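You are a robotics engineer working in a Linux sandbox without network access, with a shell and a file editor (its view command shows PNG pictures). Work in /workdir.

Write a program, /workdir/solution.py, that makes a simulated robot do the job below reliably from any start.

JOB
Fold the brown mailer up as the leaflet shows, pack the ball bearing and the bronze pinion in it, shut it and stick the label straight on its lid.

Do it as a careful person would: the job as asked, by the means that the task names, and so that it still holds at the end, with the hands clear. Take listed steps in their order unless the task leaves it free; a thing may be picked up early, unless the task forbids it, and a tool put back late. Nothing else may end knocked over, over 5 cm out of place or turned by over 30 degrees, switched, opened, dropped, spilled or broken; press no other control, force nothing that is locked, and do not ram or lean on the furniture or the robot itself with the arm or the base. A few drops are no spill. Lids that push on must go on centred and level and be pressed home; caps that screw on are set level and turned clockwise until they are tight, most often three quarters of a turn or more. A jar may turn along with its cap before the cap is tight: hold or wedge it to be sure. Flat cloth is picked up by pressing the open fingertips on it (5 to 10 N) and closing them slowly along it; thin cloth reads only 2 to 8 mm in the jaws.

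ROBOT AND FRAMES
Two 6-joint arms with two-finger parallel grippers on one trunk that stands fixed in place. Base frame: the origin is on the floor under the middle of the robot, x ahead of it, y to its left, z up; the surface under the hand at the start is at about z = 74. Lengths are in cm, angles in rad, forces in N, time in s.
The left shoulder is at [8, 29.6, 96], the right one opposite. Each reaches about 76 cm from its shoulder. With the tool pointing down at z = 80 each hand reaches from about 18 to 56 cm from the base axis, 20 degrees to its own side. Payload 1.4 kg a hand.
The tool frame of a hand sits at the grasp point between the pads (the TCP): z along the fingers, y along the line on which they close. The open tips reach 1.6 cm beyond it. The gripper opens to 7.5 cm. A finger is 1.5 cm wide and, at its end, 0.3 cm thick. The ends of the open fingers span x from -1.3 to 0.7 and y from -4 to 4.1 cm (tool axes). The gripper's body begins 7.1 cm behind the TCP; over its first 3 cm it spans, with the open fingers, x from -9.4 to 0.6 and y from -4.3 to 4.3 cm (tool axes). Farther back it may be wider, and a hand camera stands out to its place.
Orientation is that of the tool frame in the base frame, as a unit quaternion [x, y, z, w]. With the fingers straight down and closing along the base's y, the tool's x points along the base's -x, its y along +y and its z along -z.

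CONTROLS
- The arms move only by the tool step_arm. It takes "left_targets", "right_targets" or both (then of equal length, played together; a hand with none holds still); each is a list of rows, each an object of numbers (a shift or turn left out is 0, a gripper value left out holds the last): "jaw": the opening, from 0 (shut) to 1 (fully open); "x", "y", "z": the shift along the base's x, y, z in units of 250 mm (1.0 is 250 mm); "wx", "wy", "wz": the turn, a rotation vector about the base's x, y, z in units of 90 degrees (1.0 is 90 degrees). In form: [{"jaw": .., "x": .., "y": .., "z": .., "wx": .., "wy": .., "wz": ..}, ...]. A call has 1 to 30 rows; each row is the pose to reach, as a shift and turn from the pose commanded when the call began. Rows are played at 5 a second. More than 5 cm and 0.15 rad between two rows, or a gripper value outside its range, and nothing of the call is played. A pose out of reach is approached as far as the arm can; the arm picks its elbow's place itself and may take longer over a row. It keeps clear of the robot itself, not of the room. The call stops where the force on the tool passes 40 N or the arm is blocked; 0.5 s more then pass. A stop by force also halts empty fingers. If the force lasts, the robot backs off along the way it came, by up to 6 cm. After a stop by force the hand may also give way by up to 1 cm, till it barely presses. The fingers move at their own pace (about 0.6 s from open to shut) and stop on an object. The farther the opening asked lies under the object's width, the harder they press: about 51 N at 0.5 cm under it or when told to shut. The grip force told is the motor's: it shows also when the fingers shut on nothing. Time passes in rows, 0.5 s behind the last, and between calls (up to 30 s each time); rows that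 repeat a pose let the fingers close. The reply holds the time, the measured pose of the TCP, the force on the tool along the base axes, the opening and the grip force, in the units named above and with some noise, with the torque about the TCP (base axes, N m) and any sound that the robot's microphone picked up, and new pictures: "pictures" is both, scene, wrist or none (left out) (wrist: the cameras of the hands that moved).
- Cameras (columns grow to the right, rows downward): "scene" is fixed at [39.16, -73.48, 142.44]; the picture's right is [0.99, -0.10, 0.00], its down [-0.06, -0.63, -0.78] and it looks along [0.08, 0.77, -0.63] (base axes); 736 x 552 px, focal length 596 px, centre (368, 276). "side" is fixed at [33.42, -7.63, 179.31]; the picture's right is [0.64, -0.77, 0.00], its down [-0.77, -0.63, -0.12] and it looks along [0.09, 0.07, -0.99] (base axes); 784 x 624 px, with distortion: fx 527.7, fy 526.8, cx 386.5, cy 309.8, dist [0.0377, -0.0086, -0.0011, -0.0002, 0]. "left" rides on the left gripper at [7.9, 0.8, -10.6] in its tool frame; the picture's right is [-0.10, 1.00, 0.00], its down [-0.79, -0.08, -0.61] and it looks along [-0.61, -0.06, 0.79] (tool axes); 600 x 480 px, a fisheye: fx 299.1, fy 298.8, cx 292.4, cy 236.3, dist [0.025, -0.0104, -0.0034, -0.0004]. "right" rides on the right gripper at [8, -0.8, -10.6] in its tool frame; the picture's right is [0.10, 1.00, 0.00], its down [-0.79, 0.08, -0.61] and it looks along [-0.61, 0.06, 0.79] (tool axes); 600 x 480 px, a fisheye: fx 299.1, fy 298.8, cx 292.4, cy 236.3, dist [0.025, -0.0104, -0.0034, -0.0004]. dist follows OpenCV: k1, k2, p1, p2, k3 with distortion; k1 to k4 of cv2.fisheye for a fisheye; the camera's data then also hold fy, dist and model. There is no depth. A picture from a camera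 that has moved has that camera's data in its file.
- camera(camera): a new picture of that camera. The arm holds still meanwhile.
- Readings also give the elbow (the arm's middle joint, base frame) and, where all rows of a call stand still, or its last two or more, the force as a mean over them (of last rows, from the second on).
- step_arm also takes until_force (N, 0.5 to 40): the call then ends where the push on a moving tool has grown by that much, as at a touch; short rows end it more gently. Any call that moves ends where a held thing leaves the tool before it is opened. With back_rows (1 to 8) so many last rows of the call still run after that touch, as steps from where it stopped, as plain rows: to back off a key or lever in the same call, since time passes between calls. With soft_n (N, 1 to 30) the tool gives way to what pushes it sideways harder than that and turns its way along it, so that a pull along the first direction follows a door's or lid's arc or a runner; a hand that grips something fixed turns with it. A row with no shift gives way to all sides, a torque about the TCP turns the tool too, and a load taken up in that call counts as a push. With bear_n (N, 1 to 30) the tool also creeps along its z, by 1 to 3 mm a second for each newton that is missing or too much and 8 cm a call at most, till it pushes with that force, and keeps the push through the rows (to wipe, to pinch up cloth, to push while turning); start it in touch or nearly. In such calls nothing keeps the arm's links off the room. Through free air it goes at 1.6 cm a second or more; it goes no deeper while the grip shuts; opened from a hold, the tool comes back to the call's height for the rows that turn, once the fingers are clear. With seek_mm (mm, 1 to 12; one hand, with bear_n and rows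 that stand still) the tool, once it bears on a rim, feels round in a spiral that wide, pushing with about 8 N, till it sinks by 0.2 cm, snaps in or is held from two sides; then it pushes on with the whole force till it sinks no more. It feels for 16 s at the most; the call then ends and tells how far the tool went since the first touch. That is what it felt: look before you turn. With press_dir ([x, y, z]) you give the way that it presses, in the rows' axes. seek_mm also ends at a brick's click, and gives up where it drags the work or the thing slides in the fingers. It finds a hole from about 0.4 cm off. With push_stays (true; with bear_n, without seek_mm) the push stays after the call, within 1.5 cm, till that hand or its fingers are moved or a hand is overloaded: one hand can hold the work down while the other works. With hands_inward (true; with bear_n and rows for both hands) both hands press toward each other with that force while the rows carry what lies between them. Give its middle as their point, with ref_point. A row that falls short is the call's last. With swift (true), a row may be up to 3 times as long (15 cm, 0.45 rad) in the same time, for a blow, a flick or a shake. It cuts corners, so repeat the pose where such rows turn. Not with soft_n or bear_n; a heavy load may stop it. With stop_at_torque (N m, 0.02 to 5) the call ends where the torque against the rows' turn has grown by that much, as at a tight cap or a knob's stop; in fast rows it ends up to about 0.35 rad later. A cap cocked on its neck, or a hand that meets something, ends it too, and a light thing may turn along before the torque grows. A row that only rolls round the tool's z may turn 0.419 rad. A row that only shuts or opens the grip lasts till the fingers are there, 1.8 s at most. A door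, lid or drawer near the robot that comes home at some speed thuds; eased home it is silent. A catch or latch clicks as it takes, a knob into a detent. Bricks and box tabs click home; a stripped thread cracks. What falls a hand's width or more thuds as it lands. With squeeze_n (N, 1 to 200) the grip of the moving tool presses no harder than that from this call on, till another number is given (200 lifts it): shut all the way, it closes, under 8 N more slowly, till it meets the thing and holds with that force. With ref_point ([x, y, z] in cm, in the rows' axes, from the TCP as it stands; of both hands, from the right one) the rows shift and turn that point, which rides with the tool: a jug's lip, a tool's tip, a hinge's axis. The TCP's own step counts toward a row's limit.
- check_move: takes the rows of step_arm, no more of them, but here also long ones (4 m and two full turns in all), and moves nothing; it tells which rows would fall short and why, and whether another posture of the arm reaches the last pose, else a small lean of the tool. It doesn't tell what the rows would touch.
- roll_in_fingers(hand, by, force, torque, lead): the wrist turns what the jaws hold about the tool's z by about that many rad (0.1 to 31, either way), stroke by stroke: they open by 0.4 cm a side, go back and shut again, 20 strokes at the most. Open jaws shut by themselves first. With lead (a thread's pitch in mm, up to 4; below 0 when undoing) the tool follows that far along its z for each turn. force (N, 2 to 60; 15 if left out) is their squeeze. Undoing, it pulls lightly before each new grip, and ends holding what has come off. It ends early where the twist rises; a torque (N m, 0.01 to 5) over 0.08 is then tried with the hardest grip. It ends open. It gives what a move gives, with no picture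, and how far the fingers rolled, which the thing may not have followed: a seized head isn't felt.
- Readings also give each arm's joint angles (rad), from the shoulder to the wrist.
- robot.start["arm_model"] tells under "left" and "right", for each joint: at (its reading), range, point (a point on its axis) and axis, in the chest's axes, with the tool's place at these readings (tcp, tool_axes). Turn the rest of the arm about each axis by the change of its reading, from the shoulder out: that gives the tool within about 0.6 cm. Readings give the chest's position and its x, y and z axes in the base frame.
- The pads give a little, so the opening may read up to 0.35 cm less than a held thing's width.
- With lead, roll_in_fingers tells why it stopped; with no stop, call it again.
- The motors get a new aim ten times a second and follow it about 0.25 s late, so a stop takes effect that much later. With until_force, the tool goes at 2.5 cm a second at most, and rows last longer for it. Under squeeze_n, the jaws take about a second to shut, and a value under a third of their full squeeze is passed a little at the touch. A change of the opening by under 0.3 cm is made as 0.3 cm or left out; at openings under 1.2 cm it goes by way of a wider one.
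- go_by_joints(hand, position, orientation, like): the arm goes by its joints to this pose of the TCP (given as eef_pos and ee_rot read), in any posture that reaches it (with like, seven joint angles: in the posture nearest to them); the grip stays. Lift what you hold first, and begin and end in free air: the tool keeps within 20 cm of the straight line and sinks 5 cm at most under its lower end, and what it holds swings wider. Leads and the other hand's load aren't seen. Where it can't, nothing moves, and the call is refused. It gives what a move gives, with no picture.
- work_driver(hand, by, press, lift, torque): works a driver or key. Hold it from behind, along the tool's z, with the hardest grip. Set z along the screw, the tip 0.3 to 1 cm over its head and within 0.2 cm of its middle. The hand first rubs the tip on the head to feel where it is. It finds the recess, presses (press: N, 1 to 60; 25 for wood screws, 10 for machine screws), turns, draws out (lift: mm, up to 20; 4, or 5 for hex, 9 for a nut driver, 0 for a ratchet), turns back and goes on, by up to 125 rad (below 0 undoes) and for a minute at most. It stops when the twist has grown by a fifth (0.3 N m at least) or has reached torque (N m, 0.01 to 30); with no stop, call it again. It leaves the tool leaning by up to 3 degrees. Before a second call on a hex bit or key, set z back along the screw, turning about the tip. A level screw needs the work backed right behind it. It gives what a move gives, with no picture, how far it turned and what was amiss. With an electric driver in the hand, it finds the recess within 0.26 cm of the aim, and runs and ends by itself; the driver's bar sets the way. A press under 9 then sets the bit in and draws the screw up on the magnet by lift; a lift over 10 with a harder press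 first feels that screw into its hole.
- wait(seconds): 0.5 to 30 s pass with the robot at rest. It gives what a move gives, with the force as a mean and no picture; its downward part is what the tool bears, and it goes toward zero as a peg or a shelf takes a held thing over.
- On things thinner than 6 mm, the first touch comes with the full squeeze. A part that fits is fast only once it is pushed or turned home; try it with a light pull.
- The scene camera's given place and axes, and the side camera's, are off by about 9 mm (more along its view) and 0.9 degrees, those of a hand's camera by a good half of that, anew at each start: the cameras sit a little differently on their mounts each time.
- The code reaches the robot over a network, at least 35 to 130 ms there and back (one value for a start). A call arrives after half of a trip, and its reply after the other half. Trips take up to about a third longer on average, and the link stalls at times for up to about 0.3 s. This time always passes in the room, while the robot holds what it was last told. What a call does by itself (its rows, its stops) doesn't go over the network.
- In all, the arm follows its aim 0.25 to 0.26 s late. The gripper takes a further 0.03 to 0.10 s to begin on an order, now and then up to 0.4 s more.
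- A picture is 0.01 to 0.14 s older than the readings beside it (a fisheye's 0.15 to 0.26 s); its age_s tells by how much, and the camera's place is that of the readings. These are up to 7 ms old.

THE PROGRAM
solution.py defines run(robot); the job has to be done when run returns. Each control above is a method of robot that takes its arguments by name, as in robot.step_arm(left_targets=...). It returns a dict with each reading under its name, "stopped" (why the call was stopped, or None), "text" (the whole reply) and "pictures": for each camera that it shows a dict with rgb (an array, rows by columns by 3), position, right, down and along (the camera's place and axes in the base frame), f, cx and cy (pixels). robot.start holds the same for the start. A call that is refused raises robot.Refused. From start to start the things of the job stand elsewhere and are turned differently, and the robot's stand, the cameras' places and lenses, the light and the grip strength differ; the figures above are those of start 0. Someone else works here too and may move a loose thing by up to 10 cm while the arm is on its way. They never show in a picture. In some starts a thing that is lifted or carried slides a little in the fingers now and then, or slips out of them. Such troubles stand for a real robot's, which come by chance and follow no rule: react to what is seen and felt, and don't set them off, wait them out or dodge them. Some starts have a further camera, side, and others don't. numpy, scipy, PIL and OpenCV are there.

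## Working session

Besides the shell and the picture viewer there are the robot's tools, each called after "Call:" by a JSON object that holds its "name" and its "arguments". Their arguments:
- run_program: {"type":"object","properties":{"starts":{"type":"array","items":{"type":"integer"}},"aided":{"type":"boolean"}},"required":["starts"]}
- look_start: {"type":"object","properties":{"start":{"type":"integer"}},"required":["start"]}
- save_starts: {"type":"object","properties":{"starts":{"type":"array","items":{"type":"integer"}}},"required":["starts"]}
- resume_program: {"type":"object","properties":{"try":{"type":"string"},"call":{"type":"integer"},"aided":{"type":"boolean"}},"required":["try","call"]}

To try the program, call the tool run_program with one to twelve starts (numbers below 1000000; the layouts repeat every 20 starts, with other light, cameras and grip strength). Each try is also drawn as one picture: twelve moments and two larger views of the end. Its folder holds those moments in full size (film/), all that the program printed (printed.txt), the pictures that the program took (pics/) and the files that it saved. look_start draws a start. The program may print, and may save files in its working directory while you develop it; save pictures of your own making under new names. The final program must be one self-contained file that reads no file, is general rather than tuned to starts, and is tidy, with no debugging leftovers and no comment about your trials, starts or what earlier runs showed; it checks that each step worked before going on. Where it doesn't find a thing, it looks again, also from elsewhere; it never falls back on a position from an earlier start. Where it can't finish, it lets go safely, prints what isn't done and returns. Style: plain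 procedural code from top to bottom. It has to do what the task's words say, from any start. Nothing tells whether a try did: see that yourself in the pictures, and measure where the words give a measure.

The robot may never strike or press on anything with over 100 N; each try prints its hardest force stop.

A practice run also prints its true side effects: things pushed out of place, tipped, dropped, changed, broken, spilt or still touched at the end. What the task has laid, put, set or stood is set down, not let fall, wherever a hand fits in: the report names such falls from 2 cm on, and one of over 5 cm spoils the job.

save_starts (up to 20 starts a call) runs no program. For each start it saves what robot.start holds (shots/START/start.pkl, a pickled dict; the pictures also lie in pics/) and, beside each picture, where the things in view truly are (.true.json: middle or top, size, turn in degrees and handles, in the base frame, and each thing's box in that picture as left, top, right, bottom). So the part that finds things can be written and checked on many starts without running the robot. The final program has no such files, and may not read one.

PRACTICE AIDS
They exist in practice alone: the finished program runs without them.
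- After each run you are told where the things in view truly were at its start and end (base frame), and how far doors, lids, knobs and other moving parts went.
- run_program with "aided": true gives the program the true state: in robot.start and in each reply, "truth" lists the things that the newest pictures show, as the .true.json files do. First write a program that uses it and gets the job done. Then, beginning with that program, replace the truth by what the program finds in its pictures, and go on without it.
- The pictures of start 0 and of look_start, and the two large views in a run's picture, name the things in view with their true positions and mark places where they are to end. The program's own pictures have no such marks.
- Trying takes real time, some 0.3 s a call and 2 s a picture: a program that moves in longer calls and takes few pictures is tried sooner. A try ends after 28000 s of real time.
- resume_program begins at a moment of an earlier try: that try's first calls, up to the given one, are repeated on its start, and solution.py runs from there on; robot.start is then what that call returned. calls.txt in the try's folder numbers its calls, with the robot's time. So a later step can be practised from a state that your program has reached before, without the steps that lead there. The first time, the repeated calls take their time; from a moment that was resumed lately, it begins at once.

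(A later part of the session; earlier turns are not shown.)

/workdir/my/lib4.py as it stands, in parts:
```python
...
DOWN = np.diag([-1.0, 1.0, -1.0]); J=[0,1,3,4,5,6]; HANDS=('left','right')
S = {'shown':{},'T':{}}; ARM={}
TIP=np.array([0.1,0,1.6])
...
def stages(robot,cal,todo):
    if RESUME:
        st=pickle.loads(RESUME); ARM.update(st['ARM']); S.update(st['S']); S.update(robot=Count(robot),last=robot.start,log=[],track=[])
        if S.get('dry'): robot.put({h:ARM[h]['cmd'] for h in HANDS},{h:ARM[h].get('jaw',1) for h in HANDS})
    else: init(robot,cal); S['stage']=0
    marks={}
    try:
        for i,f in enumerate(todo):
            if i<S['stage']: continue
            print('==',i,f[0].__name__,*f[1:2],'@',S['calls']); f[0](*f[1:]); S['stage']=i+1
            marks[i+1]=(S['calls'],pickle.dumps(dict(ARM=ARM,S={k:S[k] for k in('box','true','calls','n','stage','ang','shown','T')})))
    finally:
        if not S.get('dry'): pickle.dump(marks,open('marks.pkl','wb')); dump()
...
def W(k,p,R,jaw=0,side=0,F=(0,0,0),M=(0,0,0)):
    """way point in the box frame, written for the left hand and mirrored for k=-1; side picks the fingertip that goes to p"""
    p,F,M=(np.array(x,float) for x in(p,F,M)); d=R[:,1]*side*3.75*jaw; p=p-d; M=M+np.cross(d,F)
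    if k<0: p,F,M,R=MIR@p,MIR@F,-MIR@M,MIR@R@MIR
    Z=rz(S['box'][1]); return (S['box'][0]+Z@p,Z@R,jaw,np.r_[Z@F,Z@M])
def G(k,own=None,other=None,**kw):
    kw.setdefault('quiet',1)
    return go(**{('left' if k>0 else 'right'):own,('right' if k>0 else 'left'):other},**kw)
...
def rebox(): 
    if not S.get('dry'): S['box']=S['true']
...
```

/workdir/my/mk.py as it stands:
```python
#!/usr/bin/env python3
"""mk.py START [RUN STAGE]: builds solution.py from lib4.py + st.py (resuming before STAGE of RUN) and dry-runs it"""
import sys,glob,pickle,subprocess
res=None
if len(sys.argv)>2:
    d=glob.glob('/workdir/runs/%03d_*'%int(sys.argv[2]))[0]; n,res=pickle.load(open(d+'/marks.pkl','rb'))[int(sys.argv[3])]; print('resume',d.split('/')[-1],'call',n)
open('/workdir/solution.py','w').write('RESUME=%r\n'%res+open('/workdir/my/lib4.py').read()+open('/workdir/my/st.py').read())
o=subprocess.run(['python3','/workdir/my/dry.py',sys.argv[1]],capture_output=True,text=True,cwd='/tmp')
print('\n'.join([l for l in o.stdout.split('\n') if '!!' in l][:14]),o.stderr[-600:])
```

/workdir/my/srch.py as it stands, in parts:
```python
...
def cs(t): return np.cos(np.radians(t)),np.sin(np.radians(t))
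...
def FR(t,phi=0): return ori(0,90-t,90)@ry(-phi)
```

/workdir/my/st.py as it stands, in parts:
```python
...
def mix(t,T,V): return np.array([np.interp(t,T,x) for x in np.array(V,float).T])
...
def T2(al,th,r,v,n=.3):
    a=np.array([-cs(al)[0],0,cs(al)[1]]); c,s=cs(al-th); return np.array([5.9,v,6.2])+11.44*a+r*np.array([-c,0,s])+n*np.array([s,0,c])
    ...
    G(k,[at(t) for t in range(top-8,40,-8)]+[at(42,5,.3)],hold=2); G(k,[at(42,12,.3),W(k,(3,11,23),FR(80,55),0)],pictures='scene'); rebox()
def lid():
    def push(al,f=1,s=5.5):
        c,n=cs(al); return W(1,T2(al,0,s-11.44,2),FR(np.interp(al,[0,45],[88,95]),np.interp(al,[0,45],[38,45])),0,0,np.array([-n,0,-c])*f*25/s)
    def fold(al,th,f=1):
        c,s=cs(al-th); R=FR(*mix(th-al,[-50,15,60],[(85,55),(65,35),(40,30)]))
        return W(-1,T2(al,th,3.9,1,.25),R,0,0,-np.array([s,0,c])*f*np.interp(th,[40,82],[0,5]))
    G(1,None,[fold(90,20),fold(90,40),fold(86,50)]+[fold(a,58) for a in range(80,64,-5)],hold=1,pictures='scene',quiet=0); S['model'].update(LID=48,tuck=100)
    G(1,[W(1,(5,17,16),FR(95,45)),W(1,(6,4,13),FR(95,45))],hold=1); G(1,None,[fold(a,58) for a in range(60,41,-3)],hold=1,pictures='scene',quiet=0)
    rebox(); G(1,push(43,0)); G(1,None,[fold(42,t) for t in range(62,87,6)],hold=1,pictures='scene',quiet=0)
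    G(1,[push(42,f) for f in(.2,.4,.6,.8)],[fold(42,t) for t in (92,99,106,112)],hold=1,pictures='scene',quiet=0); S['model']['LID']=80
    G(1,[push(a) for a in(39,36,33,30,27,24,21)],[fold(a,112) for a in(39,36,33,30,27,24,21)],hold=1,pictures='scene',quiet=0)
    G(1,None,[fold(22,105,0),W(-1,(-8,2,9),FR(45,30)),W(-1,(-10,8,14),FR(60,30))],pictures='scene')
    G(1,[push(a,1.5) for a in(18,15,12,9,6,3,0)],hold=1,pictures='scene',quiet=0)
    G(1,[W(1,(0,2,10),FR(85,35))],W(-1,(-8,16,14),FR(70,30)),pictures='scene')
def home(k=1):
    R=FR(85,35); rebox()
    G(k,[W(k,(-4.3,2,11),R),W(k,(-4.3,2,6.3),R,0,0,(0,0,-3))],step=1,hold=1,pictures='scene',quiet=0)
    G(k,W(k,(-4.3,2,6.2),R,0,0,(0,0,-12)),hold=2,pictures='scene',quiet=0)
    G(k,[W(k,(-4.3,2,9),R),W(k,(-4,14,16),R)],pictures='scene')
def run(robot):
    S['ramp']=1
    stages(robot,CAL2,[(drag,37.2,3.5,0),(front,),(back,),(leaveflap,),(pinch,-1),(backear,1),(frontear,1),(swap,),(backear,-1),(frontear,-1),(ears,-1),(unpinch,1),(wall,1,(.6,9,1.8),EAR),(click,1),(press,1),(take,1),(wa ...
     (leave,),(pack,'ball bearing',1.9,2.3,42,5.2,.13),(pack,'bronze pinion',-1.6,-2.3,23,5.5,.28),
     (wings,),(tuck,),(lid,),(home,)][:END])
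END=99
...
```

Call:
{"name": "resume_program", "arguments": {"try": "046_start2", "call": 125, "aided": true}}

```text
start 2: the program ran to its end; ended at 359 s after 28 calls; force stops 0; side effects: none; picture: runs/048_start2/film.png
truly, at the start (base frame, cm): brown mailer middle [43.0, -0.7, 74.1], turned -83.0 degrees; ball bearing middle [45.4, 35.4, 76.0], turned -93.0 degrees; brown mailer inside top [43.4, -0.7, 74.3], turned -83.0 degrees; bronze pinion middle [55.4, 35.0, 76.0], turned -93.0 degrees; label middle [47.3, -33.3, 81.5], turned -70.0 degrees; brown mailer right front ear middle [35.6, -13.3, 74.1], turned to -0.0 degrees (shut 90.0, open 0.0); brown mailer front wall middle [34.1, -1.8, 74.1], turned to 0.0 degrees (shut 90.0, open 0.0); brown mailer right outer wall middle [44.4, -13.0, 74.1], turned to -0.0 degrees (shut 90.0, open 0.0); brown mailer right wall top middle [44.8, -16.4, 74.1], turned to 0.0 degrees (shut 90.0, open 0.0); brown mailer right inner wall middle [45.2, -19.7, 74.1], turned to 0.0 degrees (shut 90.0, open 0.0); brown mailer left front ear middle [32.9, 9.8, 74.1], turned to -0.0 degrees (shut 90.0, open 0.0); brown mailer right back ear middle [53.1, -11.2, 74.1], turned to 0.0 degrees (shut 90.0, open 0.0); brown mailer back wall middle [51.9, 0.3, 74.1], turned to -0.0 degrees (shut 90.0, open 0.0); brown mailer left outer wall middle [41.5, 11.6, 74.1], turned to -0.0 degrees (shut 90.0, open 0.0); label feeder middle [51.5, -31.7, 77.7], turned -70.0 degrees; brown mailer left wall top middle [41.1, 15.0, 74.1], turned to 0.0 degrees (shut 90.0, open 0.0)
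truly, at the end (base frame, cm): brown mailer middle [45.0, 3.0, 74.1], turned -81.0 degrees; ball bearing middle [45.8, 6.2, 75.1], turned -93.0 degrees; brown mailer inside top [45.4, 3.1, 74.3], turned -81.0 degrees; bronze pinion middle [42.8, 0.8, 75.1], turned -91.0 degrees; label middle [47.3, -33.3, 81.5], turned -70.0 degrees; brown mailer left lid wing middle [43.5, 10.9, 81.8], turned to 94.3 degrees (shut 90.0, open 0.0); brown mailer left wall top middle [43.6, 11.9, 80.3], turned to 89.5 degrees (shut 90.0, open 0.0); brown mailer tuck flap middle [38.8, 2.1, 87.2], turned to 29.5 degrees (shut 90.0, open 0.0); brown mailer left outer wall middle [43.6, 12.3, 77.2], turned to 89.6 degrees (shut 90.0, open 0.0); brown mailer left inner wall middle [43.7, 11.6, 77.3], turned to 89.9 degrees (shut 90.0, open 0.0); brown mailer right lid wing middle [45.9, -5.0, 81.8], turned to 93.8 degrees (shut 90.0, open 0.0); brown mailer right front ear middle [43.1, -6.4, 77.1], turned to 89.5 degrees (shut 90.0, open 0.0); brown mailer right wall top middle [46.3, -5.9, 80.3], turned to 90.0 degrees (shut 90.0, open 0.0); brown mailer lid middle [46.0, 3.2, 83.6], turned to 53.4 degrees (shut 90.0, open 0.0); brown mailer right outer wall middle [46.4, -6.2, 77.2], turned to 89.6 degrees (shut 90.0, open 0.0); brown mailer right inner wall middle [46.3, -5.5, 77.3], turned to 89.4 degrees (shut 90.0, open 0.0)
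truly, parts that move: brown mailer right front ear turns from 90 (shut) to 0 (open) degrees: -0 at the start, -0 to 89.5 on the way, 89.5 at the end; brown mailer front wall turns from 90 (shut) to 0 (open) degrees: 0 at the start, 0 to 89.9 on the way, 89.9 at the end; brown mailer right outer wall turns from 90 (shut) to 0 (open) degrees: -0 at the start, -0 to 89.6 on the way, 89.6 at the end; brown mailer right wall top turns from 90 (shut) to 0 (open) degrees: 0 at the start, 0 to 90 on the way, 90 at the end; brown mailer right inner wall turns from 90 (shut) to 0 (open) degrees: 0 at the start, 0 to 89.4 on the way, 89.4 at the end; brown mailer left front ear turns from 90 (shut) to 0 (open) degrees: -0 at the start, -0 to 89.5 on the way, 89.5 at the end; brown mailer right back ear turns from 90 (shut) to 0 (open) degrees: 0 at the start, 0 to 0 on the way, 0 at the end; brown mailer back wall turns from 90 (shut) to 0 (open) degrees: -0 at the start, -0 to 91.3 on the way, 91.2 at the end
== 22 wings @ 125
   TRUE [40.8, 3.5, 74.1] 0 t0 
127 l [ 6.1 10.2 12.4] got [ 6.1 10.  12.4] F [2.4, 0.4, 0.7] 0.21
127 r [  6.1 -10.2  12.4] got [  6.1 -10.1  12.8] F [-1.0, -0.4, 0.9] 0.21
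128 l [ 4.1  8.2 12.4] got [ 4.2  8.3 12.5] F [-2.0, 1.0, 0.5] 0.21
128 r [ 4.1 -8.2 12.4] got [ 4.2 -8.3 12.8] F [-2.1, -1.9, 1.9] 0.21
   TRUE [40.9, 3.6, 74.1] 1 t0 lw=88 rw=90 LID=7 
   TRUE [40.8, 3.5, 74.1] 1 t0 lw=41 rw=42 LID=1 
131 l [ 4.8  8.5 12.5] got [ 4.6  8.2 12.5] F [3.4, 1.8, -0.3] 4.2
131 r [ 4.8 -8.5 12.5] got [ 4.6 -8.2 12.4] F [1.9, -2.3, 0.0] 4.24
   TRUE [40.7, 3.5, 74.1] 1 t0 rw=101 lw=102 LID=-2 
132 l [ 5.5  6.3 12.4] got [ 5.2  6.  12.5] F [-3.6, 1.2, 1.0] 2.81
132 r [ 5.5 -6.3 12.4] got [ 5.3 -5.9 12.6] F [-4.2, -2.2, 0.1] 2.75
   TRUE [40.8, 3.4, 74.1] 1 t0 lw=140 rw=142 
133 l [ 5.8  5.6 12.4] got [ 5.9  5.9 12.4] F [-2.3, 3.0, 1.4] 0.65
133 r [ 5.8 -5.6 12.4] got [ 5.9 -5.9 12.5] F [-3.2, -3.4, 2.0] 0.61
   TRUE [40.8, 3.4, 74.1] 1 t0 rw=172 lw=172 LID=0 
   TRUE [40.8, 3.4, 74.1] 1 t0 rw=94 lw=94 
== 23 tuck @ 135
137 r [ 6.1 -5.  19.5] got [ 6.1 -4.8 19.3] F [-2.5, -0.4, 0.3] 0.21
138 r [ 5.6 -5.  17.8] got [ 5.3 -4.8 17.7] F [0.0, 0.3, 2.0] 0.21
   TRUE [42.2, 3.4, 74.1] 3 t0 tuck=78 LID=4 
   TRUE [42.4, 2.9, 74.1] 1 t0 tuck=37 LID=1 
== 24 lid @ 140
141 r [-2.8 -1.  17.3] got [-2.6 -1.  17.3] F [2.0, 0.8, 1.7]
   TRUE [42.4, 2.9, 74.1] 1 t0 tuck=51 LID=28 B=91 
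143 r [-6.4 -1.  13. ] got [-6.  -1.  13.4] F [0.4, 1.0, 2.5]
   TRUE [42.4, 2.9, 74.1] 1 t0 LID=50 
145 r [-5.6 -1.  11.3] got [-5.4 -1.8 10.6] F [0.5, 2.2, 3.1]
   TRUE [43.8, 2.8, 74.1] 5 t0 tuck=58 LID=60 
146 l [ 2.   2.  10.1] got [1.  2.2 9.4] F [2.9, -0.4, 1.3]
146 r [-4.2 -1.  10.3] got [-3.8 -1.8 10. ] F [-3.5, -0.5, 2.0]
   TRUE [45.0, 3.0, 74.1] 8 t0 tuck=51 LID=66 
147 l [0.9 2.  8.5] got [-0.2  2.4  7.4] F [3.4, -0.2, 1.2]
147 r [-5.  -1.   6.4] got [-3.2 -1.5  8.1] F [-0.5, 0.3, 1.7]
   TRUE [45.0, 3.0, 74.1] 9 t0 tuck=39 LID=82 
   TRUE [45.0, 3.0, 74.1] 9 t0 
149 l [0.4 2.  6.5] got [-0.7  2.7  6.5] F [-0.2, 2.3, 10.5]
   TRUE [45.0, 3.0, 74.1] 9 t0 LID=87 tuck=28 
   TRUE [45.0, 3.0, 74.1] 9 t0 LID=68 
== 25 home @ 150
151 l [-4.3  2.   6.3] got [-4.6  2.2  6.7] F [-0.9, 2.3, 10.6]
   TRUE [45.0, 3.0, 74.1] 9 t0 LID=87 
152 l [-4.3  2.   6.2] got [-4.7  2.4  6.4] F [-1.8, 1.9, 17.4]
   TRUE [45.0, 3.0, 74.1] 9 t0 tuck=21 
   TRUE [45.0, 3.0, 74.1] 9 t0 tuck=30 LID=53
```

```bash
cd /workdir; python3 - <<'E'
s=open('my/st.py').read()
a=s.index("def lid("); b=s.index("def home(")
s=s[:a]+'''def lid():
    def stop(f,u=6.35): return W(1,(u,2,4.6),FR(103,45),0,0,(-f,0,-.3*f))
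    def fold(al,th,f=1,gap=None):
        c,s=cs(al-th); n=np.array([s,0,c]); p=T2(al,th,3.9,1,.15); F=-n*f*np.interp(th,[38,78],[0,5])
        if al>45 or th<60: t,jaw=np.interp(al,[42,90],[98,88]),1
        else:
            gap=np.interp(th,[75,100],[1.3,0]) if gap is None else gap; d=T2(al,0,-np.interp(th,[60,90],[3.6,3.9]),1,.15+gap)-p
            t,jaw=90-np.degrees(np.arctan2(d[2],d[0])),min(1,np.linalg.norm(d)/7.5); F=F-np.array([cs(al)[1],0,cs(al)[0]])*f*np.interp(th,[90,110],[0,3])
        return W(-1,p,FR(t,np.interp(al,[42,90],[40,55])),jaw,SIDE,F)
    G(1,None,[fold(90,15),fold(90,38),fold(86,46)]+[fold(a,52) for a in range(80,47,-4)]+[fold(44,52)],hold=1,pictures='scene',quiet=0); S['model'].update(LID=48,tuck=100); rebox()
    G(1,[W(1,(8,17,12),FR(95,45)),W(1,(9,6,7),FR(100,45)),stop(0,8),stop(.5)],hold=1)
    for T in((60,66,72,78),(84,90,95),(100,106,112)):
        G(1,[stop(np.interp(t,[55,80,100],[1,3.3,2.7])) for t in T],[fold(43,t) for t in T],hold=1,pictures='scene',quiet=0)
    S['model']['LID']=80; A=(39,36,33,30,27,24,21)
    G(1,[stop(3.3) for a in A],[fold(a,112) for a in A],hold=1,pictures='scene',quiet=0)
    G(1,[stop(1),stop(0,7.5)],[fold(22,105,0,1),W(-1,(-7,1,14),FR(70,40),.8)],pictures='scene')
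    G(1,[W(1,(8,10,12),FR(95,45))],W(-1,(-8,16,14),FR(70,30)),pictures='scene')
SIDE=1
'''+s[b:]
open('my/st.py','w').write(s)
E
python3 -c "
import sys; sys.path.insert(0,'my')
from srch import *
print(FR(90,40))"; python3 my/mk.py 2 48 24
```

```text
[[-0.    1.    0.  ]
 [ 0.77  0.   -0.64]
 [-0.64  0.   -0.77]]
resume 048_start2 call 140
 
  File "/workdir/solution.py", line 50, in stages
    print('==',i,f[0].__name__,*f[1:2],'@',S['calls']); f[0](*f[1:]); S['stage']=i+1
                                                        ~~~~^^^^^^^^
  File "/workdir/solution.py", line 325, in lid
    G(1,None,[fold(90,15),fold(90,38),fold(86,46)]+[fold(a,52) for a in range(80,47,-4)]+[fold(44,52)],hold=1,pictures='scene',quiet=0); S['model'].update(LID=48,tuck=100); rebox()
                                                                                                                                         ~^^^^^^^^^
KeyError: 'model'
```

```bash
cd /workdir; sed -i "s/^SIDE=1/SIDE=-1/" my/st.py; sed -i "s/S = {'shown':{},'T':{}}/S = {'shown':{},'T':{},'model':{}}/; s/'shown','T')/'shown','T','model')/" my/lib4.py; python3 my/mk.py 2 48 24
```

```text
resume 048_start2 call 140
!! call 141 right box 0.5 10 plate tuck
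!! call 142 arms 0.6 16 plate fm
!! call 143 arms 0.9 2 plate fm
!! call 144 arms 0.8 0 plate fm 
```

```bash
cd /workdir; sed -i "s/W(1,(u,2,4.6),FR(103,45)/W(1,(u,1.5,4.8),FR(118,58)/; s/W(1,(9,6,7),FR(100,45))/W(1,(9,6,7),FR(110,55))/; s/np.interp(al,\[42,90\],\[40,55\])/np.interp(al,[42,90],[45,55])/" my/st.py; python3 my/mk.py 2 48 24
```

```text
resume 048_start2 call 140
!! call 141 right box 0.4 10 plate tuck 
```

Call:
{"name": "resume_program", "arguments": {"try": "048_start2", "call": 140, "aided": true}}

```text
start 2: the program ran to its end; ended at 363 s after 12 calls; force stops 0; side effects: rp box lid is still touched; rp box flap is still touched; picture: runs/049_start2/film.png
truly, at the start (base frame, cm): brown mailer middle [43.0, -0.7, 74.1], turned -83.0 degrees; ball bearing middle [45.4, 35.4, 76.0], turned -93.0 degrees; brown mailer inside top [43.4, -0.7, 74.3], turned -83.0 degrees; bronze pinion middle [55.4, 35.0, 76.0], turned -93.0 degrees; label middle [47.3, -33.3, 81.5], turned -70.0 degrees; brown mailer right front ear middle [35.6, -13.3, 74.1], turned to -0.0 degrees (shut 90.0, open 0.0); brown mailer front wall middle [34.1, -1.8, 74.1], turned to 0.0 degrees (shut 90.0, open 0.0); brown mailer right outer wall middle [44.4, -13.0, 74.1], turned to -0.0 degrees (shut 90.0, open 0.0); brown mailer right wall top middle [44.8, -16.4, 74.1], turned to 0.0 degrees (shut 90.0, open 0.0); brown mailer right inner wall middle [45.2, -19.7, 74.1], turned to 0.0 degrees (shut 90.0, open 0.0); brown mailer left front ear middle [32.9, 9.8, 74.1], turned to -0.0 degrees (shut 90.0, open 0.0); brown mailer right back ear middle [53.1, -11.2, 74.1], turned to 0.0 degrees (shut 90.0, open 0.0); brown mailer back wall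 middle [51.9, 0.3, 74.1], turned to -0.0 degrees (shut 90.0, open 0.0); brown mailer left outer wall middle [41.5, 11.6, 74.1], turned to -0.0 degrees (shut 90.0, open 0.0); label feeder middle [51.5, -31.7, 77.7], turned -70.0 degrees; brown mailer left wall top middle [41.1, 15.0, 74.1], turned to 0.0 degrees (shut 90.0, open 0.0)
truly, at the end (base frame, cm): brown mailer middle [34.6, -6.0, 74.4], turned -85.0 degrees; ball bearing middle [36.6, -2.1, 75.5], turned -100.0 degrees; brown mailer inside top [35.0, -5.9, 74.6], turned -85.0 degrees; bronze pinion middle [33.0, -7.3, 75.4], turned -98.0 degrees; label middle [47.3, -33.3, 81.5], turned -70.0 degrees; brown mailer right lid wing middle [36.4, -14.4, 84.3], turned to 87.5 degrees (shut 90.0, open 0.0); brown mailer tuck flap middle [33.8, -6.6, 93.0], turned to -2.7 degrees (shut 90.0, open 0.0); brown mailer lid middle [37.7, -6.0, 85.6], turned to 27.3 degrees (shut 90.0, open 0.0); brown mailer right wall top middle [35.4, -15.1, 80.2], turned to 93.7 degrees (shut 90.0, open 0.0); brown mailer left lid wing middle [35.0, 1.8, 84.8], turned to 93.9 degrees (shut 90.0, open 0.0); brown mailer left wall top middle [33.9, 2.8, 80.8], turned to 89.1 degrees (shut 90.0, open 0.0); brown mailer right inner wall middle [35.4, -14.7, 77.2], turned to 85.6 degrees (shut 90.0, open 0.0); brown mailer right outer wall middle [35.4, -15.4, 77.2], turned to 89.6 degrees (shut 90.0, open 0.0); brown mailer left front ear middle [30.6, 2.6, 77.6], turned to 89.5 degrees (shut 90.0, open 0.0); brown mailer left outer wall middle [33.8, 3.3, 77.8], turned to 89.6 degrees (shut 90.0, open 0.0); brown mailer left inner wall middle [33.9, 2.5, 77.8], turned to 90.3 degrees (shut 90.0, open 0.0)
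truly, parts that move: brown mailer right front ear turns from 90 (shut) to 0 (open) degrees: -0 at the start, -0 to -0 on the way, -0 at the end; brown mailer front wall turns from 90 (shut) to 0 (open) degrees: 0 at the start, 0 to 89.5 on the way, 89.5 at the end; brown mailer right outer wall turns from 90 (shut) to 0 (open) degrees: -0 at the start, -0 to 89.6 on the way, 89.6 at the end; brown mailer right wall top turns from 90 (shut) to 0 (open) degrees: 0 at the start, 0 to 93.8 on the way, 93.7 at the end; brown mailer right inner wall turns from 90 (shut) to 0 (open) degrees: 0 at the start, 0 to 89.5 on the way, 85.6 at the end; brown mailer left front ear turns from 90 (shut) to 0 (open) degrees: -0 at the start, -0 to 89.5 on the way, 89.5 at the end; brown mailer right back ear turns from 90 (shut) to 0 (open) degrees: 0 at the start, 0 to 0 on the way, 0 at the end; brown mailer back wall turns from 90 (shut) to 0 (open) degrees: -0 at the start, -0 to 91.3 on the way, 91.1 at the end
== 24 lid @ 140
141 r [-2.5 -1.  13.3] got [-0.1 -0.9 13.9] F [-0.7, -1.3, 2.6] 7.5
   TRUE [42.1, 2.9, 74.1] 1 t0 tuck=39 LID=14 B=91 
143 l [6.3 1.5 4.8] got [5.4 1.5 4.2] F [-1.5, -0.3, 0.5]
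143 r [-2.3 -1.  12.1] got [ 0.1 -1.3 12.7] F [2.4, 1.4, 3.2] 6.95
   TRUE [41.4, 3.0, 74.1] 0 t0 tuck=57 LID=16 
144 l [6.3 1.5 4.8] got [5.4 1.6 4.3] F [0.0, 0.3, -0.5]
144 r [-2.2 -1.  11.3] got [ 0.8 -1.2 12.5] F [1.9, 0.7, 4.0] 5.78
   TRUE [41.4, 3.0, 74.1] 1 t0 tuck=65 
145 l [6.3 1.5 4.8] got [5.4 1.5 4.3] F [-0.7, 0.2, 0.0]
145 r [-1.8 -1.  10.9] got [ 0.8 -0.8 13.3] F [-0.4, 1.5, 9.6] 4.7
   TRUE [41.5, 3.1, 74.1] -2 t0 tuck=59 
146 l [6.3 1.5 4.8] got [5.6 1.5 4.3] F [2.9, -0.8, 1.0]
146 r [-3.  -1.   7.7] got [-0.1 -0.5 11.5] F [-6.2, -1.5, 12.9] 4.83
   TRUE [41.6, 3.2, 74.1] -2 t0 tuck=74 LID=34 
   TRUE [37.6, 2.6, 74.2] -7 t0 tuck=39 LID=29 
   TRUE [34.3, -4.1, 74.1] 0 t0 rw=83 tuck=1 LID=23 
== 25 home @ 148
150 l [-4.3  2.   6.3] got [ 0.3  1.2 11.1] F [0.1, 14.8, 22.4]
   TRUE [33.8, -7.4, 74.2] 12 t0 LID=38 rw=86 tuck=-16 rt=94 ri=86 
151 l [-4.3  2.   6.2] got [-0.1  1.2 10.2] F [-1.4, 13.4, 27.0]
   TRUE [34.0, -7.6, 74.2] 12 t0 LID=44 tuck=-28 B=89 
   TRUE [34.6, -6.0, 74.4] 5 t2 tuck=-3 LID=27 B=91
```

```bash
cd /workdir; ls runs/049_start2/film; python3 my/mont.py 49 film 0:6 3 1.1 150,80,530,400 .8
```

```text
00_287s.png
01_303s.png
02_333s.png
03_337s.png
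04_343s.png
05_344s.png
06_348s.png
07_349s.png
08_351s.png
09_359s.png
10_363s.png
11_363s.png
/workdir/runs/049_start2 12
(704, 1254, 3)
```

View /workdir/my/a.png

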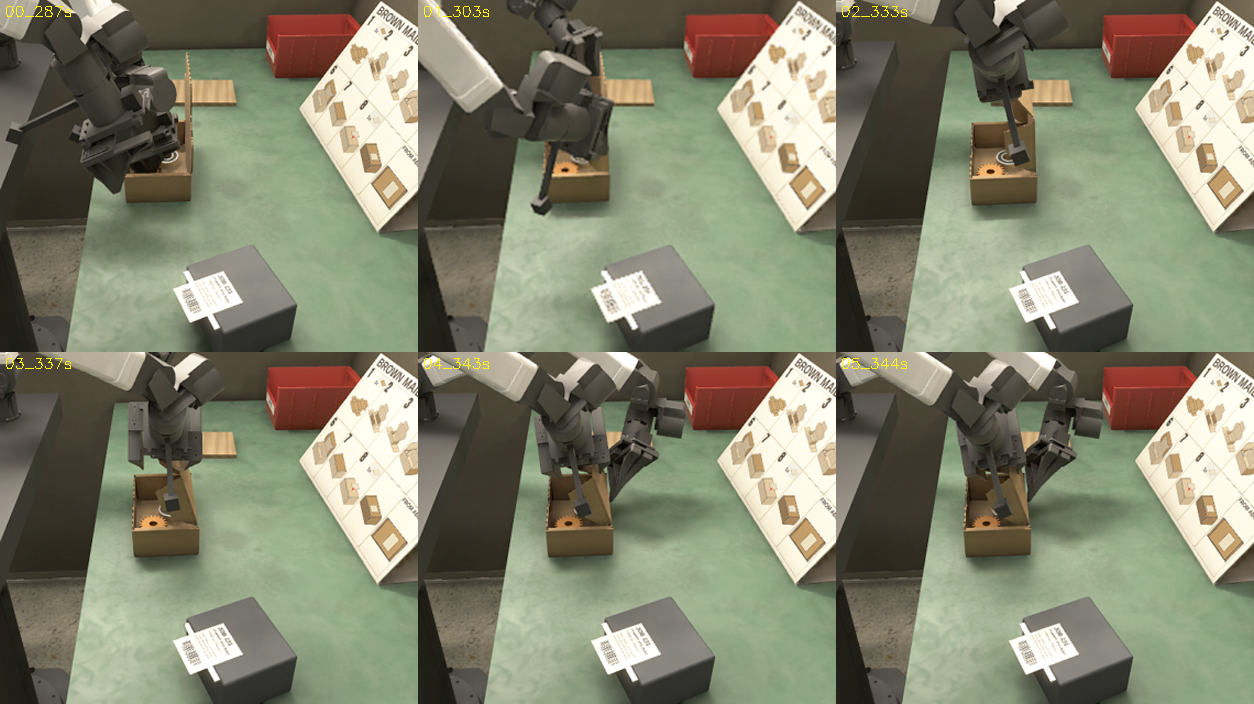

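```bash
cd /workdir; python3 - <<'E'
s=open('my/st.py').read()
a=s.index("    def fold(al,th,f=1,gap=None):"); b=s.index("    G(1,[W(1,(8,17,12),FR(95,45))")
s=s[:a]+'''    def fold(al,th,f=1):
        c,s=cs(al-th); R=FR(*mix(th-al,[-50,15,60],[(85,55),(65,40),(40,35)]))
        return W(-1,T2(al,th,3.9,0,.25),R,0,0,-np.array([s,0,c])*f*np.interp(th,[38,78],[0,5])+f*np.array([-c,0,s])*np.interp(th,[55,70,90,112],[0,-.7,0,2]))
    S['model']=dict(tuck=40,lw=90,rw=90)
    G(1,None,[fold(90,20),fold(90,40),fold(86,50)]+[fold(a,56) for a in range(80,47,-4)]+[fold(44,56)],hold=1,pictures='scene',quiet=0); S['model'].update(LID=48,tuck=100); rebox()
'''+s[b:]
s=s.replace("[fold(22,105,0,1),W(-1,(-7,1,14),FR(70,40),.8)]","[fold(22,105,0),W(-1,(-8,1,9),FR(45,35))]")
open('my/st.py','w').write(s)
E
python3 my/mk.py 2 48 24
```

```text
resume 048_start2 call 140
 
```

Call:
{"name": "resume_program", "arguments": {"try": "048_start2", "call": 140, "aided": true}}

```text
start 2: the program ran to its end; ended at 359 s after 11 calls; force stops 0; side effects: none; picture: runs/050_start2/film.png
truly, at the start (base frame, cm): brown mailer middle [43.0, -0.7, 74.1], turned -83.0 degrees; ball bearing middle [45.4, 35.4, 76.0], turned -93.0 degrees; brown mailer inside top [43.4, -0.7, 74.3], turned -83.0 degrees; bronze pinion middle [55.4, 35.0, 76.0], turned -93.0 degrees; label middle [47.3, -33.3, 81.5], turned -70.0 degrees; brown mailer right front ear middle [35.6, -13.3, 74.1], turned to -0.0 degrees (shut 90.0, open 0.0); brown mailer front wall middle [34.1, -1.8, 74.1], turned to 0.0 degrees (shut 90.0, open 0.0); brown mailer right outer wall middle [44.4, -13.0, 74.1], turned to -0.0 degrees (shut 90.0, open 0.0); brown mailer right wall top middle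 [44.8, -16.4, 74.1], turned to 0.0 degrees (shut 90.0, open 0.0); brown mailer right inner wall middle [45.2, -19.7, 74.1], turned to 0.0 degrees (shut 90.0, open 0.0); brown mailer left front ear middle [32.9, 9.8, 74.1], turned to -0.0 degrees (shut 90.0, open 0.0); brown mailer right back ear middle [53.1, -11.2, 74.1], turned to 0.0 degrees (shut 90.0, open 0.0); brown mailer back wall middle [51.9, 0.3, 74.1], turned to -0.0 degrees (shut 90.0, open 0.0); brown mailer left outer wall middle [41.5, 11.6, 74.1], turned to -0.0 degrees (shut 90.0, open 0.0); label feeder middle [51.5, -31.7, 77.7], turned -70.0 degrees; brown mailer left wall top middle [41.1, 15.0, 74.1], turned to 0.0 degrees (shut 90.0, open 0.0)
truly, at the end (base frame, cm): brown mailer middle [41.7, 2.8, 74.1], turned -86.0 degrees; ball bearing middle [43.0, 5.8, 75.1], turned -98.0 degrees; brown mailer inside top [42.1, 2.8, 74.3], turned -86.0 degrees; bronze pinion middle [39.6, 0.8, 75.1], turned -96.0 degrees; label middle [47.3, -33.3, 81.5], turned -70.0 degrees; brown mailer left lid wing middle [41.0, 10.8, 82.2], turned to 94.2 degrees (shut 90.0, open 0.0); brown mailer left wall top middle [41.1, 11.8, 80.3], turned to 89.5 degrees (shut 90.0, open 0.0); brown mailer right lid wing middle [42.0, -5.3, 82.2], turned to 93.8 degrees (shut 90.0, open 0.0); brown mailer right wall top middle [42.2, -6.2, 80.3], turned to 90.0 degrees (shut 90.0, open 0.0); brown mailer tuck flap middle [35.8, 2.4, 87.5], turned to 38.5 degrees (shut 90.0, open 0.0); brown mailer left outer wall middle [41.1, 12.1, 77.2], turned to 89.6 degrees (shut 90.0, open 0.0); brown mailer left inner wall middle [41.1, 11.4, 77.3], turned to 89.9 degrees (shut 90.0, open 0.0); brown mailer right outer wall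 middle [42.3, -6.6, 77.2], turned to 89.6 degrees (shut 90.0, open 0.0); brown mailer right inner wall middle [42.2, -5.8, 77.3], turned to 89.4 degrees (shut 90.0, open 0.0); brown mailer lid middle [43.0, 2.9, 83.9], turned to 49.9 degrees (shut 90.0, open 0.0); brown mailer front wall middle [35.8, 2.4, 77.2], turned to 90.4 degrees (shut 90.0, open 0.0)
truly, parts that move: brown mailer right front ear turns from 90 (shut) to 0 (open) degrees: -0 at the start, -0 to -0 on the way, -0 at the end; brown mailer front wall turns from 90 (shut) to 0 (open) degrees: 0 at the start, 0 to 90.4 on the way, 90.4 at the end; brown mailer right outer wall turns from 90 (shut) to 0 (open) degrees: -0 at the start, -0 to 89.6 on the way, 89.6 at the end; brown mailer right wall top turns from 90 (shut) to 0 (open) degrees: 0 at the start, 0 to 90 on the way, 90 at the end; brown mailer right inner wall turns from 90 (shut) to 0 (open) degrees: 0 at the start, 0 to 89.4 on the way, 89.4 at the end; brown mailer left front ear turns from 90 (shut) to 0 (open) degrees: -0 at the start, -0 to 89.5 on the way, 89.5 at the end; brown mailer right back ear turns from 90 (shut) to 0 (open) degrees: 0 at the start, 0 to 0 on the way, 0 at the end; brown mailer back wall turns from 90 (shut) to 0 (open) degrees: -0 at the start, -0 to 91.3 on the way, 91.3 at the end
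== 24 lid @ 140
141 r [-6.2  0.  13.6] got [-6.  -0.1 13.6] F [1.4, 1.6, 1.4]
   TRUE [42.4, 2.9, 74.1] 1 t0 tuck=51 LID=49 
143 l [6.3 1.5 4.8] got [6.  1.4 4.4] F [2.1, -0.8, -1.2]
143 r [-5.8 -0.  12. ] got [-6.4 -0.3 11. ] F [-1.8, 1.5, 3.9]
   TRUE [42.4, 2.9, 74.1] 1 t0 tuck=65 B=91 LID=56 
144 l [6.3 1.5 4.8] got [6.2 1.3 4.7] F [8.2, -0.2, 1.1]
144 r [-5.1  0.  11.1] got [-5.9 -0.4  9.8] F [-3.6, -0.4, 4.2]
   TRUE [42.6, 2.8, 74.1] 2 t0 tuck=81 LID=59 
145 l [6.3 1.5 4.8] got [5.9 1.4 4.7] F [-0.1, -0.1, 1.1]
145 r [-4.1  0.  10.5] got [-4.3 -1.8  8.4] F [-0.8, -0.5, 0.5]
   TRUE [42.4, 2.9, 74.1] 2 t0 LID=31 tuck=51 
146 l [6.3 1.5 4.8] got [5.5 1.5 4.6] F [4.1, 0.1, -0.9]
146 r [-5.  -0.   6.4] got [-3.8 -1.4  6.4] F [0.6, 0.9, 1.0]
   TRUE [41.9, 2.8, 74.1] 3 t0 
   TRUE [41.9, 2.8, 74.1] 3 t0 
   TRUE [41.9, 2.8, 74.1] 3 t0 
== 25 home @ 148
149 l [-4.3  2.   6.3] got [-4.4  1.9  6.8] F [-1.0, 1.9, 9.0]
   TRUE [41.7, 2.8, 74.1] 4 t0 tuck=40 LID=86 
150 l [-4.3  2.   6.2] got [-4.4  2.2  6.4] F [-1.7, 1.0, 17.4]
   TRUE [41.7, 2.8, 74.1] 4 t0 tuck=29 
   TRUE [41.7, 2.8, 74.1] 4 t0 tuck=38 LID=50
```

```bash
cd /workdir; python3 - <<'E'
s=open('my/st.py').read()
a=s.index("def lid("); b=s.index("def home(")
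s=s[:a]+'''def fold(al,th,N=0,r=3.6):
    c,s=cs(al-th); R=FR(*mix(th-al,[-50,0,35,70],[(85,55),(75,45),(55,35),(40,30)]))
    return W(-1,T2(al,th,r,0,.25),R,0,0,-np.array([max(-1,min(s,0)),0,c])*N)
def more(top=128):
    S['model']=dict(tuck=100,lw=90,rw=90)
    for T in((15,35,45,55,65,75,85),(95,105,115,top)): G(1,None,[fold(91,t,np.interp(t,[38,78],[0,5.5])) for t in T],hold=1,pictures='scene',quiet=0)
    G(1,None,[fold(91,t,np.interp(t,[62,top],[0,5.5])) for t in range(top-10,45,-10)],hold=1,pictures='scene'); rebox()
def lid():
    def push(al,M=25,s=None):
        c,n=cs(al); s=s or np.interp(al,[45,90],[4.5,8.5]); R=FR(np.interp(al,[0,45,90],[88,98,112]),np.interp(al,[0,45,90],[42,50,58]))
        return W(1,T2(al,0,s-11.44,1.5),R,0,0,np.array([-n,0,-c])*M/s)
    def N(th): return np.interp(th,[62,128],[0,5.5])
    G(1,[W(1,(6,17,16),FR(100,55)),W(1,T2(102,0,-3,10),FR(112,58)),push(100,0),push(92,0)],[fold(91,t,N(t)) for t in(55,55,70,88)],hold=1)
    for A in (range(88,64,-4),range(62,39,-4)):
        S['model']['LID']=90-A[-1]; G(1,[push(a,np.interp(a,[80,90],[14,0])) for a in A],[fold(a,88,N(88)) for a in A],hold=1,pictures='scene',quiet=0)
    rebox(); P=((40,95),(38,102),(36,108),(34,113)); G(1,[push(a,20) for a,t in P],[fold(a,t,N(t)) for a,t in P],hold=1,pictures='scene',quiet=0)
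    S['model']['LID']=80; A=(31,28,25,22,19)
    G(1,[push(a) for a in A],[fold(a,113,N(113)) for a in A],hold=1,pictures='scene',quiet=0)
    G(1,None,[fold(21,105),W(-1,(-8,1,9),FR(45,35)),W(-1,(-8,12,14),FR(70,30))],pictures='scene')
    G(1,[push(a,35) for a in(15,10,5,0)],hold=1,pictures='scene',quiet=0); G(1,W(1,(0,2,10),FR(85,35)),pictures='scene')
'''+s[b:]
s=s.replace("(tuck,),(lid,),","(tuck,),(more,),(lid,),")
open('my/st.py','w').write(s)
E
python3 my/mk.py 2 48 24
```

```text
resume 048_start2 call 140
!! IK left [ 7.95 10.   14.39] 3.0 [  4.  64.  39.  85.  30. -80.]
!! call 145 left box 0.7 5 plate LID
!! call 147 left box 0.9 3 plate LID 
```

```bash
cd /workdir; sed -i "s/\[88,98,112\]),np.interp(al,\[0,45,90\],\[42,50,58\])/[88,98,108]),np.interp(al,[0,45,90],[42,52,62])/; s/T2(102,0,-3,10),FR(112,58)/T2(102,0,-3,10),FR(104,62)/; s/(tuck,),(more,),(lid,),(home,)\]\[:END\]/(tuck,),(more,),(lid,),(home,)][:END]/" my/st.py; python3 my/mk.py 2 48 24
```

```text
resume 048_start2 call 140
!! call 144 left box 1.1 14 plate LID
!! call 145 left box 0.5 6 plate LID
!! call 147 left box 0.8 4 plate LID 
```

```bash
cd /workdir; python3 - <<'E'
s=open('my/st.py').read()
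a=s.index("def lid("); b=s.index("    S['model']['LID']=80; A=")
s=s[:a]+'''def lid():
    def push(al,M=25,s=5):
        c,n=cs(al); return W(1,T2(al,0,s-11.44,1.5),FR(np.interp(al,[0,40],[88,98]),45),0,0,np.array([-n,0,-c])*M/s)
    def N(th): return np.interp(th,[62,128],[0,5.5])
    def hook(al,f=1,up=0):
        c,s=cs(al); return W(-1,T2(al,0,0,0,.1)+[1.7,0,up-1.1],FR(55,35),0,0,f*np.array([-.5,0,-.87])*2.2/(.5*s+.87*c))
    G(1,[W(1,(6,19,16),FR(95,45))],[hook(91,0,7),hook(91,0,2),hook(90,0)],hold=1)
    for A in (range(88,64,-4),range(62,37,-4)):
        S['model']['LID']=90-A[-1]; G(1,None,[hook(a,np.interp(a,[80,90],[1,0])) for a in A],hold=1,pictures='scene',quiet=0)
    rebox(); G(1,[W(1,(5,4,14),FR(98,45)),push(55,0),push(40,0)]); G(1,push(38),hook(38,0,1.5),hold=1,pictures='scene',quiet=0)
    G(1,None,[W(-1,(-6,0,15),FR(60,35))]+[fold(38,t,N(t)) for t in(50,65,75,85)],hold=1,pictures='scene',quiet=0)
    P=((38,95),(37,102),(36,108),(34,113)); G(1,[push(a,20) for a,t in P],[fold(a,t,N(t)) for a,t in P],hold=1,pictures='scene',quiet=0)
'''+s[b:]
open('my/st.py','w').write(s)
E
python3 my/mk.py 2 48 24
```

```text
resume 048_start2 call 140
!! call 148 arms 0.1 2 fm fm 
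```

```bash
cd /workdir; sed -i "s/T2(al,0,s-11.44,1.5),FR(np.interp(al,\[0,40\]/T2(al,0,s-11.44,2.5),FR(np.interp(al,[0,40]/; s/T2(al,0,0,0,.1)+/T2(al,0,0,1.5,.1)+/; s/G(1,push(38),hook(38,0,1.5)/G(1,push(38,18),hook(38,0,2.5)/" my/st.py; python3 my/mk.py 2 48 24
```

```text
resume 048_start2 call 140
 
```

Call:
{"name": "resume_program", "arguments": {"try": "048_start2", "call": 140, "aided": true}}

```text
start 2: the program ran to its end; ended at 368 s after 17 calls; force stops 0; side effects: none; picture: runs/051_start2/film.png
truly, at the start (base frame, cm): brown mailer middle [43.0, -0.7, 74.1], turned -83.0 degrees; ball bearing middle [45.4, 35.4, 76.0], turned -93.0 degrees; brown mailer inside top [43.4, -0.7, 74.3], turned -83.0 degrees; bronze pinion middle [55.4, 35.0, 76.0], turned -93.0 degrees; label middle [47.3, -33.3, 81.5], turned -70.0 degrees; brown mailer right front ear middle [35.6, -13.3, 74.1], turned to -0.0 degrees (shut 90.0, open 0.0); brown mailer front wall middle [34.1, -1.8, 74.1], turned to 0.0 degrees (shut 90.0, open 0.0); brown mailer right outer wall middle [44.4, -13.0, 74.1], turned to -0.0 degrees (shut 90.0, open 0.0); brown mailer right wall top middle [44.8, -16.4, 74.1], turned to 0.0 degrees (shut 90.0, open 0.0); brown mailer right inner wall middle [45.2, -19.7, 74.1], turned to 0.0 degrees (shut 90.0, open 0.0); brown mailer left front ear middle [32.9, 9.8, 74.1], turned to -0.0 degrees (shut 90.0, open 0.0); brown mailer right back ear middle [53.1, -11.2, 74.1], turned to 0.0 degrees (shut 90.0, open 0.0); brown mailer back wall middle [51.9, 0.3, 74.1], turned to -0.0 degrees (shut 90.0, open 0.0); brown mailer left outer wall middle [41.5, 11.6, 74.1], turned to -0.0 degrees (shut 90.0, open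 0.0); label feeder middle [51.5, -31.7, 77.7], turned -70.0 degrees; brown mailer left wall top middle [41.1, 15.0, 74.1], turned to 0.0 degrees (shut 90.0, open 0.0)
truly, at the end (base frame, cm): brown mailer middle [42.8, 2.4, 74.1], turned -90.0 degrees; ball bearing middle [44.3, 5.5, 75.1], turned -101.0 degrees; brown mailer inside top [43.2, 2.4, 74.3], turned -90.0 degrees; bronze pinion middle [40.6, 0.6, 75.1], turned -99.0 degrees; label middle [47.3, -33.3, 81.5], turned -70.0 degrees; brown mailer left lid wing middle [42.5, 10.5, 81.8], turned to 94.2 degrees (shut 90.0, open 0.0); brown mailer left wall top middle [42.8, 11.4, 80.3], turned to 89.5 degrees (shut 90.0, open 0.0); brown mailer tuck flap middle [36.5, 2.4, 87.1], turned to 29.5 degrees (shut 90.0, open 0.0); brown mailer right lid wing middle [42.6, -5.6, 81.8], turned to 93.8 degrees (shut 90.0, open 0.0); brown mailer right wall top middle [42.9, -6.6, 80.3], turned to 90.0 degrees (shut 90.0, open 0.0); brown mailer left outer wall middle [42.8, 11.8, 77.2], turned to 89.6 degrees (shut 90.0, open 0.0); brown mailer left inner wall middle [42.8, 11.1, 77.3], turned to 89.9 degrees (shut 90.0, open 0.0); brown mailer right outer wall middle [42.9, -6.9, 77.2], turned to 89.6 degrees (shut 90.0, open 0.0); brown mailer right inner wall middle [42.9, -6.2, 77.3], turned to 89.4 degrees (shut 90.0, open 0.0); brown mailer lid middle [43.9, 2.4, 83.6], turned to 53.4 degrees (shut 90.0, open 0.0); brown mailer front wall middle [36.9, 2.4, 77.2], turned to 90.1 degrees (shut 90.0, open 0.0)
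truly, parts that move: brown mailer right front ear turns from 90 (shut) to 0 (open) degrees: -0 at the start, -0 to -0 on the way, -0 at the end; brown mailer front wall turns from 90 (shut) to 0 (open) degrees: 0 at the start, 0 to 90.1 on the way, 90.1 at the end; brown mailer right outer wall turns from 90 (shut) to 0 (open) degrees: -0 at the start, -0 to 89.6 on the way, 89.6 at the end; brown mailer right wall top turns from 90 (shut) to 0 (open) degrees: 0 at the start, 0 to 90 on the way, 90 at the end; brown mailer right inner wall turns from 90 (shut) to 0 (open) degrees: 0 at the start, 0 to 89.4 on the way, 89.4 at the end; brown mailer left front ear turns from 90 (shut) to 0 (open) degrees: -0 at the start, -0 to 89.5 on the way, 89.5 at the end; brown mailer right back ear turns from 90 (shut) to 0 (open) degrees: 0 at the start, 0 to 0 on the way, 0 at the end; brown mailer back wall turns from 90 (shut) to 0 (open) degrees: -0 at the start, -0 to 91.3 on the way, 91.2 at the end
== 24 more @ 140
141 r [ 2.5  0.  18.3] got [ 2.7 -0.7 17.4] F [2.1, 0.5, 3.1]
   TRUE [42.4, 2.9, 74.1] 1 t0 tuck=39 LID=16 B=91 
142 r [ 3.1  0.  15.7] got [ 4.6 -0.6 16.7] F [1.0, 0.4, 4.0]
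   TRUE [42.4, 2.9, 74.1] 1 t0 tuck=50 LID=13 
   TRUE [41.1, 2.6, 74.1] -4 t0 tuck=38 LID=4 
== 25 lid @ 143
145 r [ 3.4 -1.5 15.7] got [ 2.8 -1.6 15. ] F [3.7, 1.9, 2.4]
   TRUE [40.9, 2.6, 74.1] -5 t0 tuck=40 LID=26 
146 r [-1.4 -1.5 12.2] got [-1.2 -1.6 12.3] F [2.5, 0.7, 2.6]
   TRUE [40.8, 2.5, 74.1] -6 t0 tuck=39 LID=49 
148 l [2.1 2.5 9.5] got [1.8 2.6 9.4] F [4.2, -0.6, 3.1]
148 r [-1.4 -1.5 14.7] got [-1.4 -1.6 14.6] F [-0.6, -0.2, -2.1]
   TRUE [40.7, 2.5, 74.1] -5 t0 LID=53 
149 r [-5.8  0.  10.8] got [-6.1 -0.  10.5] F [-0.9, -0.1, 2.3]
   TRUE [41.3, 2.5, 74.1] -5 t0 tuck=53 LID=63 
150 l [1.9 2.5 9.2] got [0.7 2.8 8.3] F [4.0, -1.3, 0.7]
150 r [-4.5  0.   9.1] got [-3.9 -0.5  9.2] F [-1.9, -0.4, 1.8]
   TRUE [42.8, 2.4, 74.1] 0 t0 tuck=42 LID=74 
151 l [1.3 2.5 8.1] got [0.1 2.9 6.9] F [3.7, 0.2, 1.1]
151 r [-4.9  0.   6.3] got [-3.6 -0.6  7.2] F [-1.9, 0.4, 2.1]
   TRUE [42.8, 2.4, 74.1] 0 t0 tuck=39 LID=85 
   TRUE [42.8, 2.4, 74.1] 0 t0 
153 l [0.9 2.5 6.5] got [0.1 3.1 6.5] F [1.2, 1.7, 8.2]
   TRUE [42.8, 2.4, 74.1] 0 t0 tuck=31 
   TRUE [42.8, 2.4, 74.1] 0 t0 LID=64 
== 26 home @ 154
155 l [-4.3  2.   6.3] got [-4.6  2.1  6.7] F [-0.2, 2.7, 9.4]
   TRUE [42.8, 2.4, 74.1] 0 t0 tuck=29 LID=87 
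156 l [-4.3  2.   6.2] got [-4.6  2.3  6.4] F [-1.2, 0.6, 17.1]
   TRUE [42.8, 2.4, 74.1] 0 t0 tuck=22 
   TRUE [42.8, 2.4, 74.1] 0 t0 tuck=30 LID=53
```

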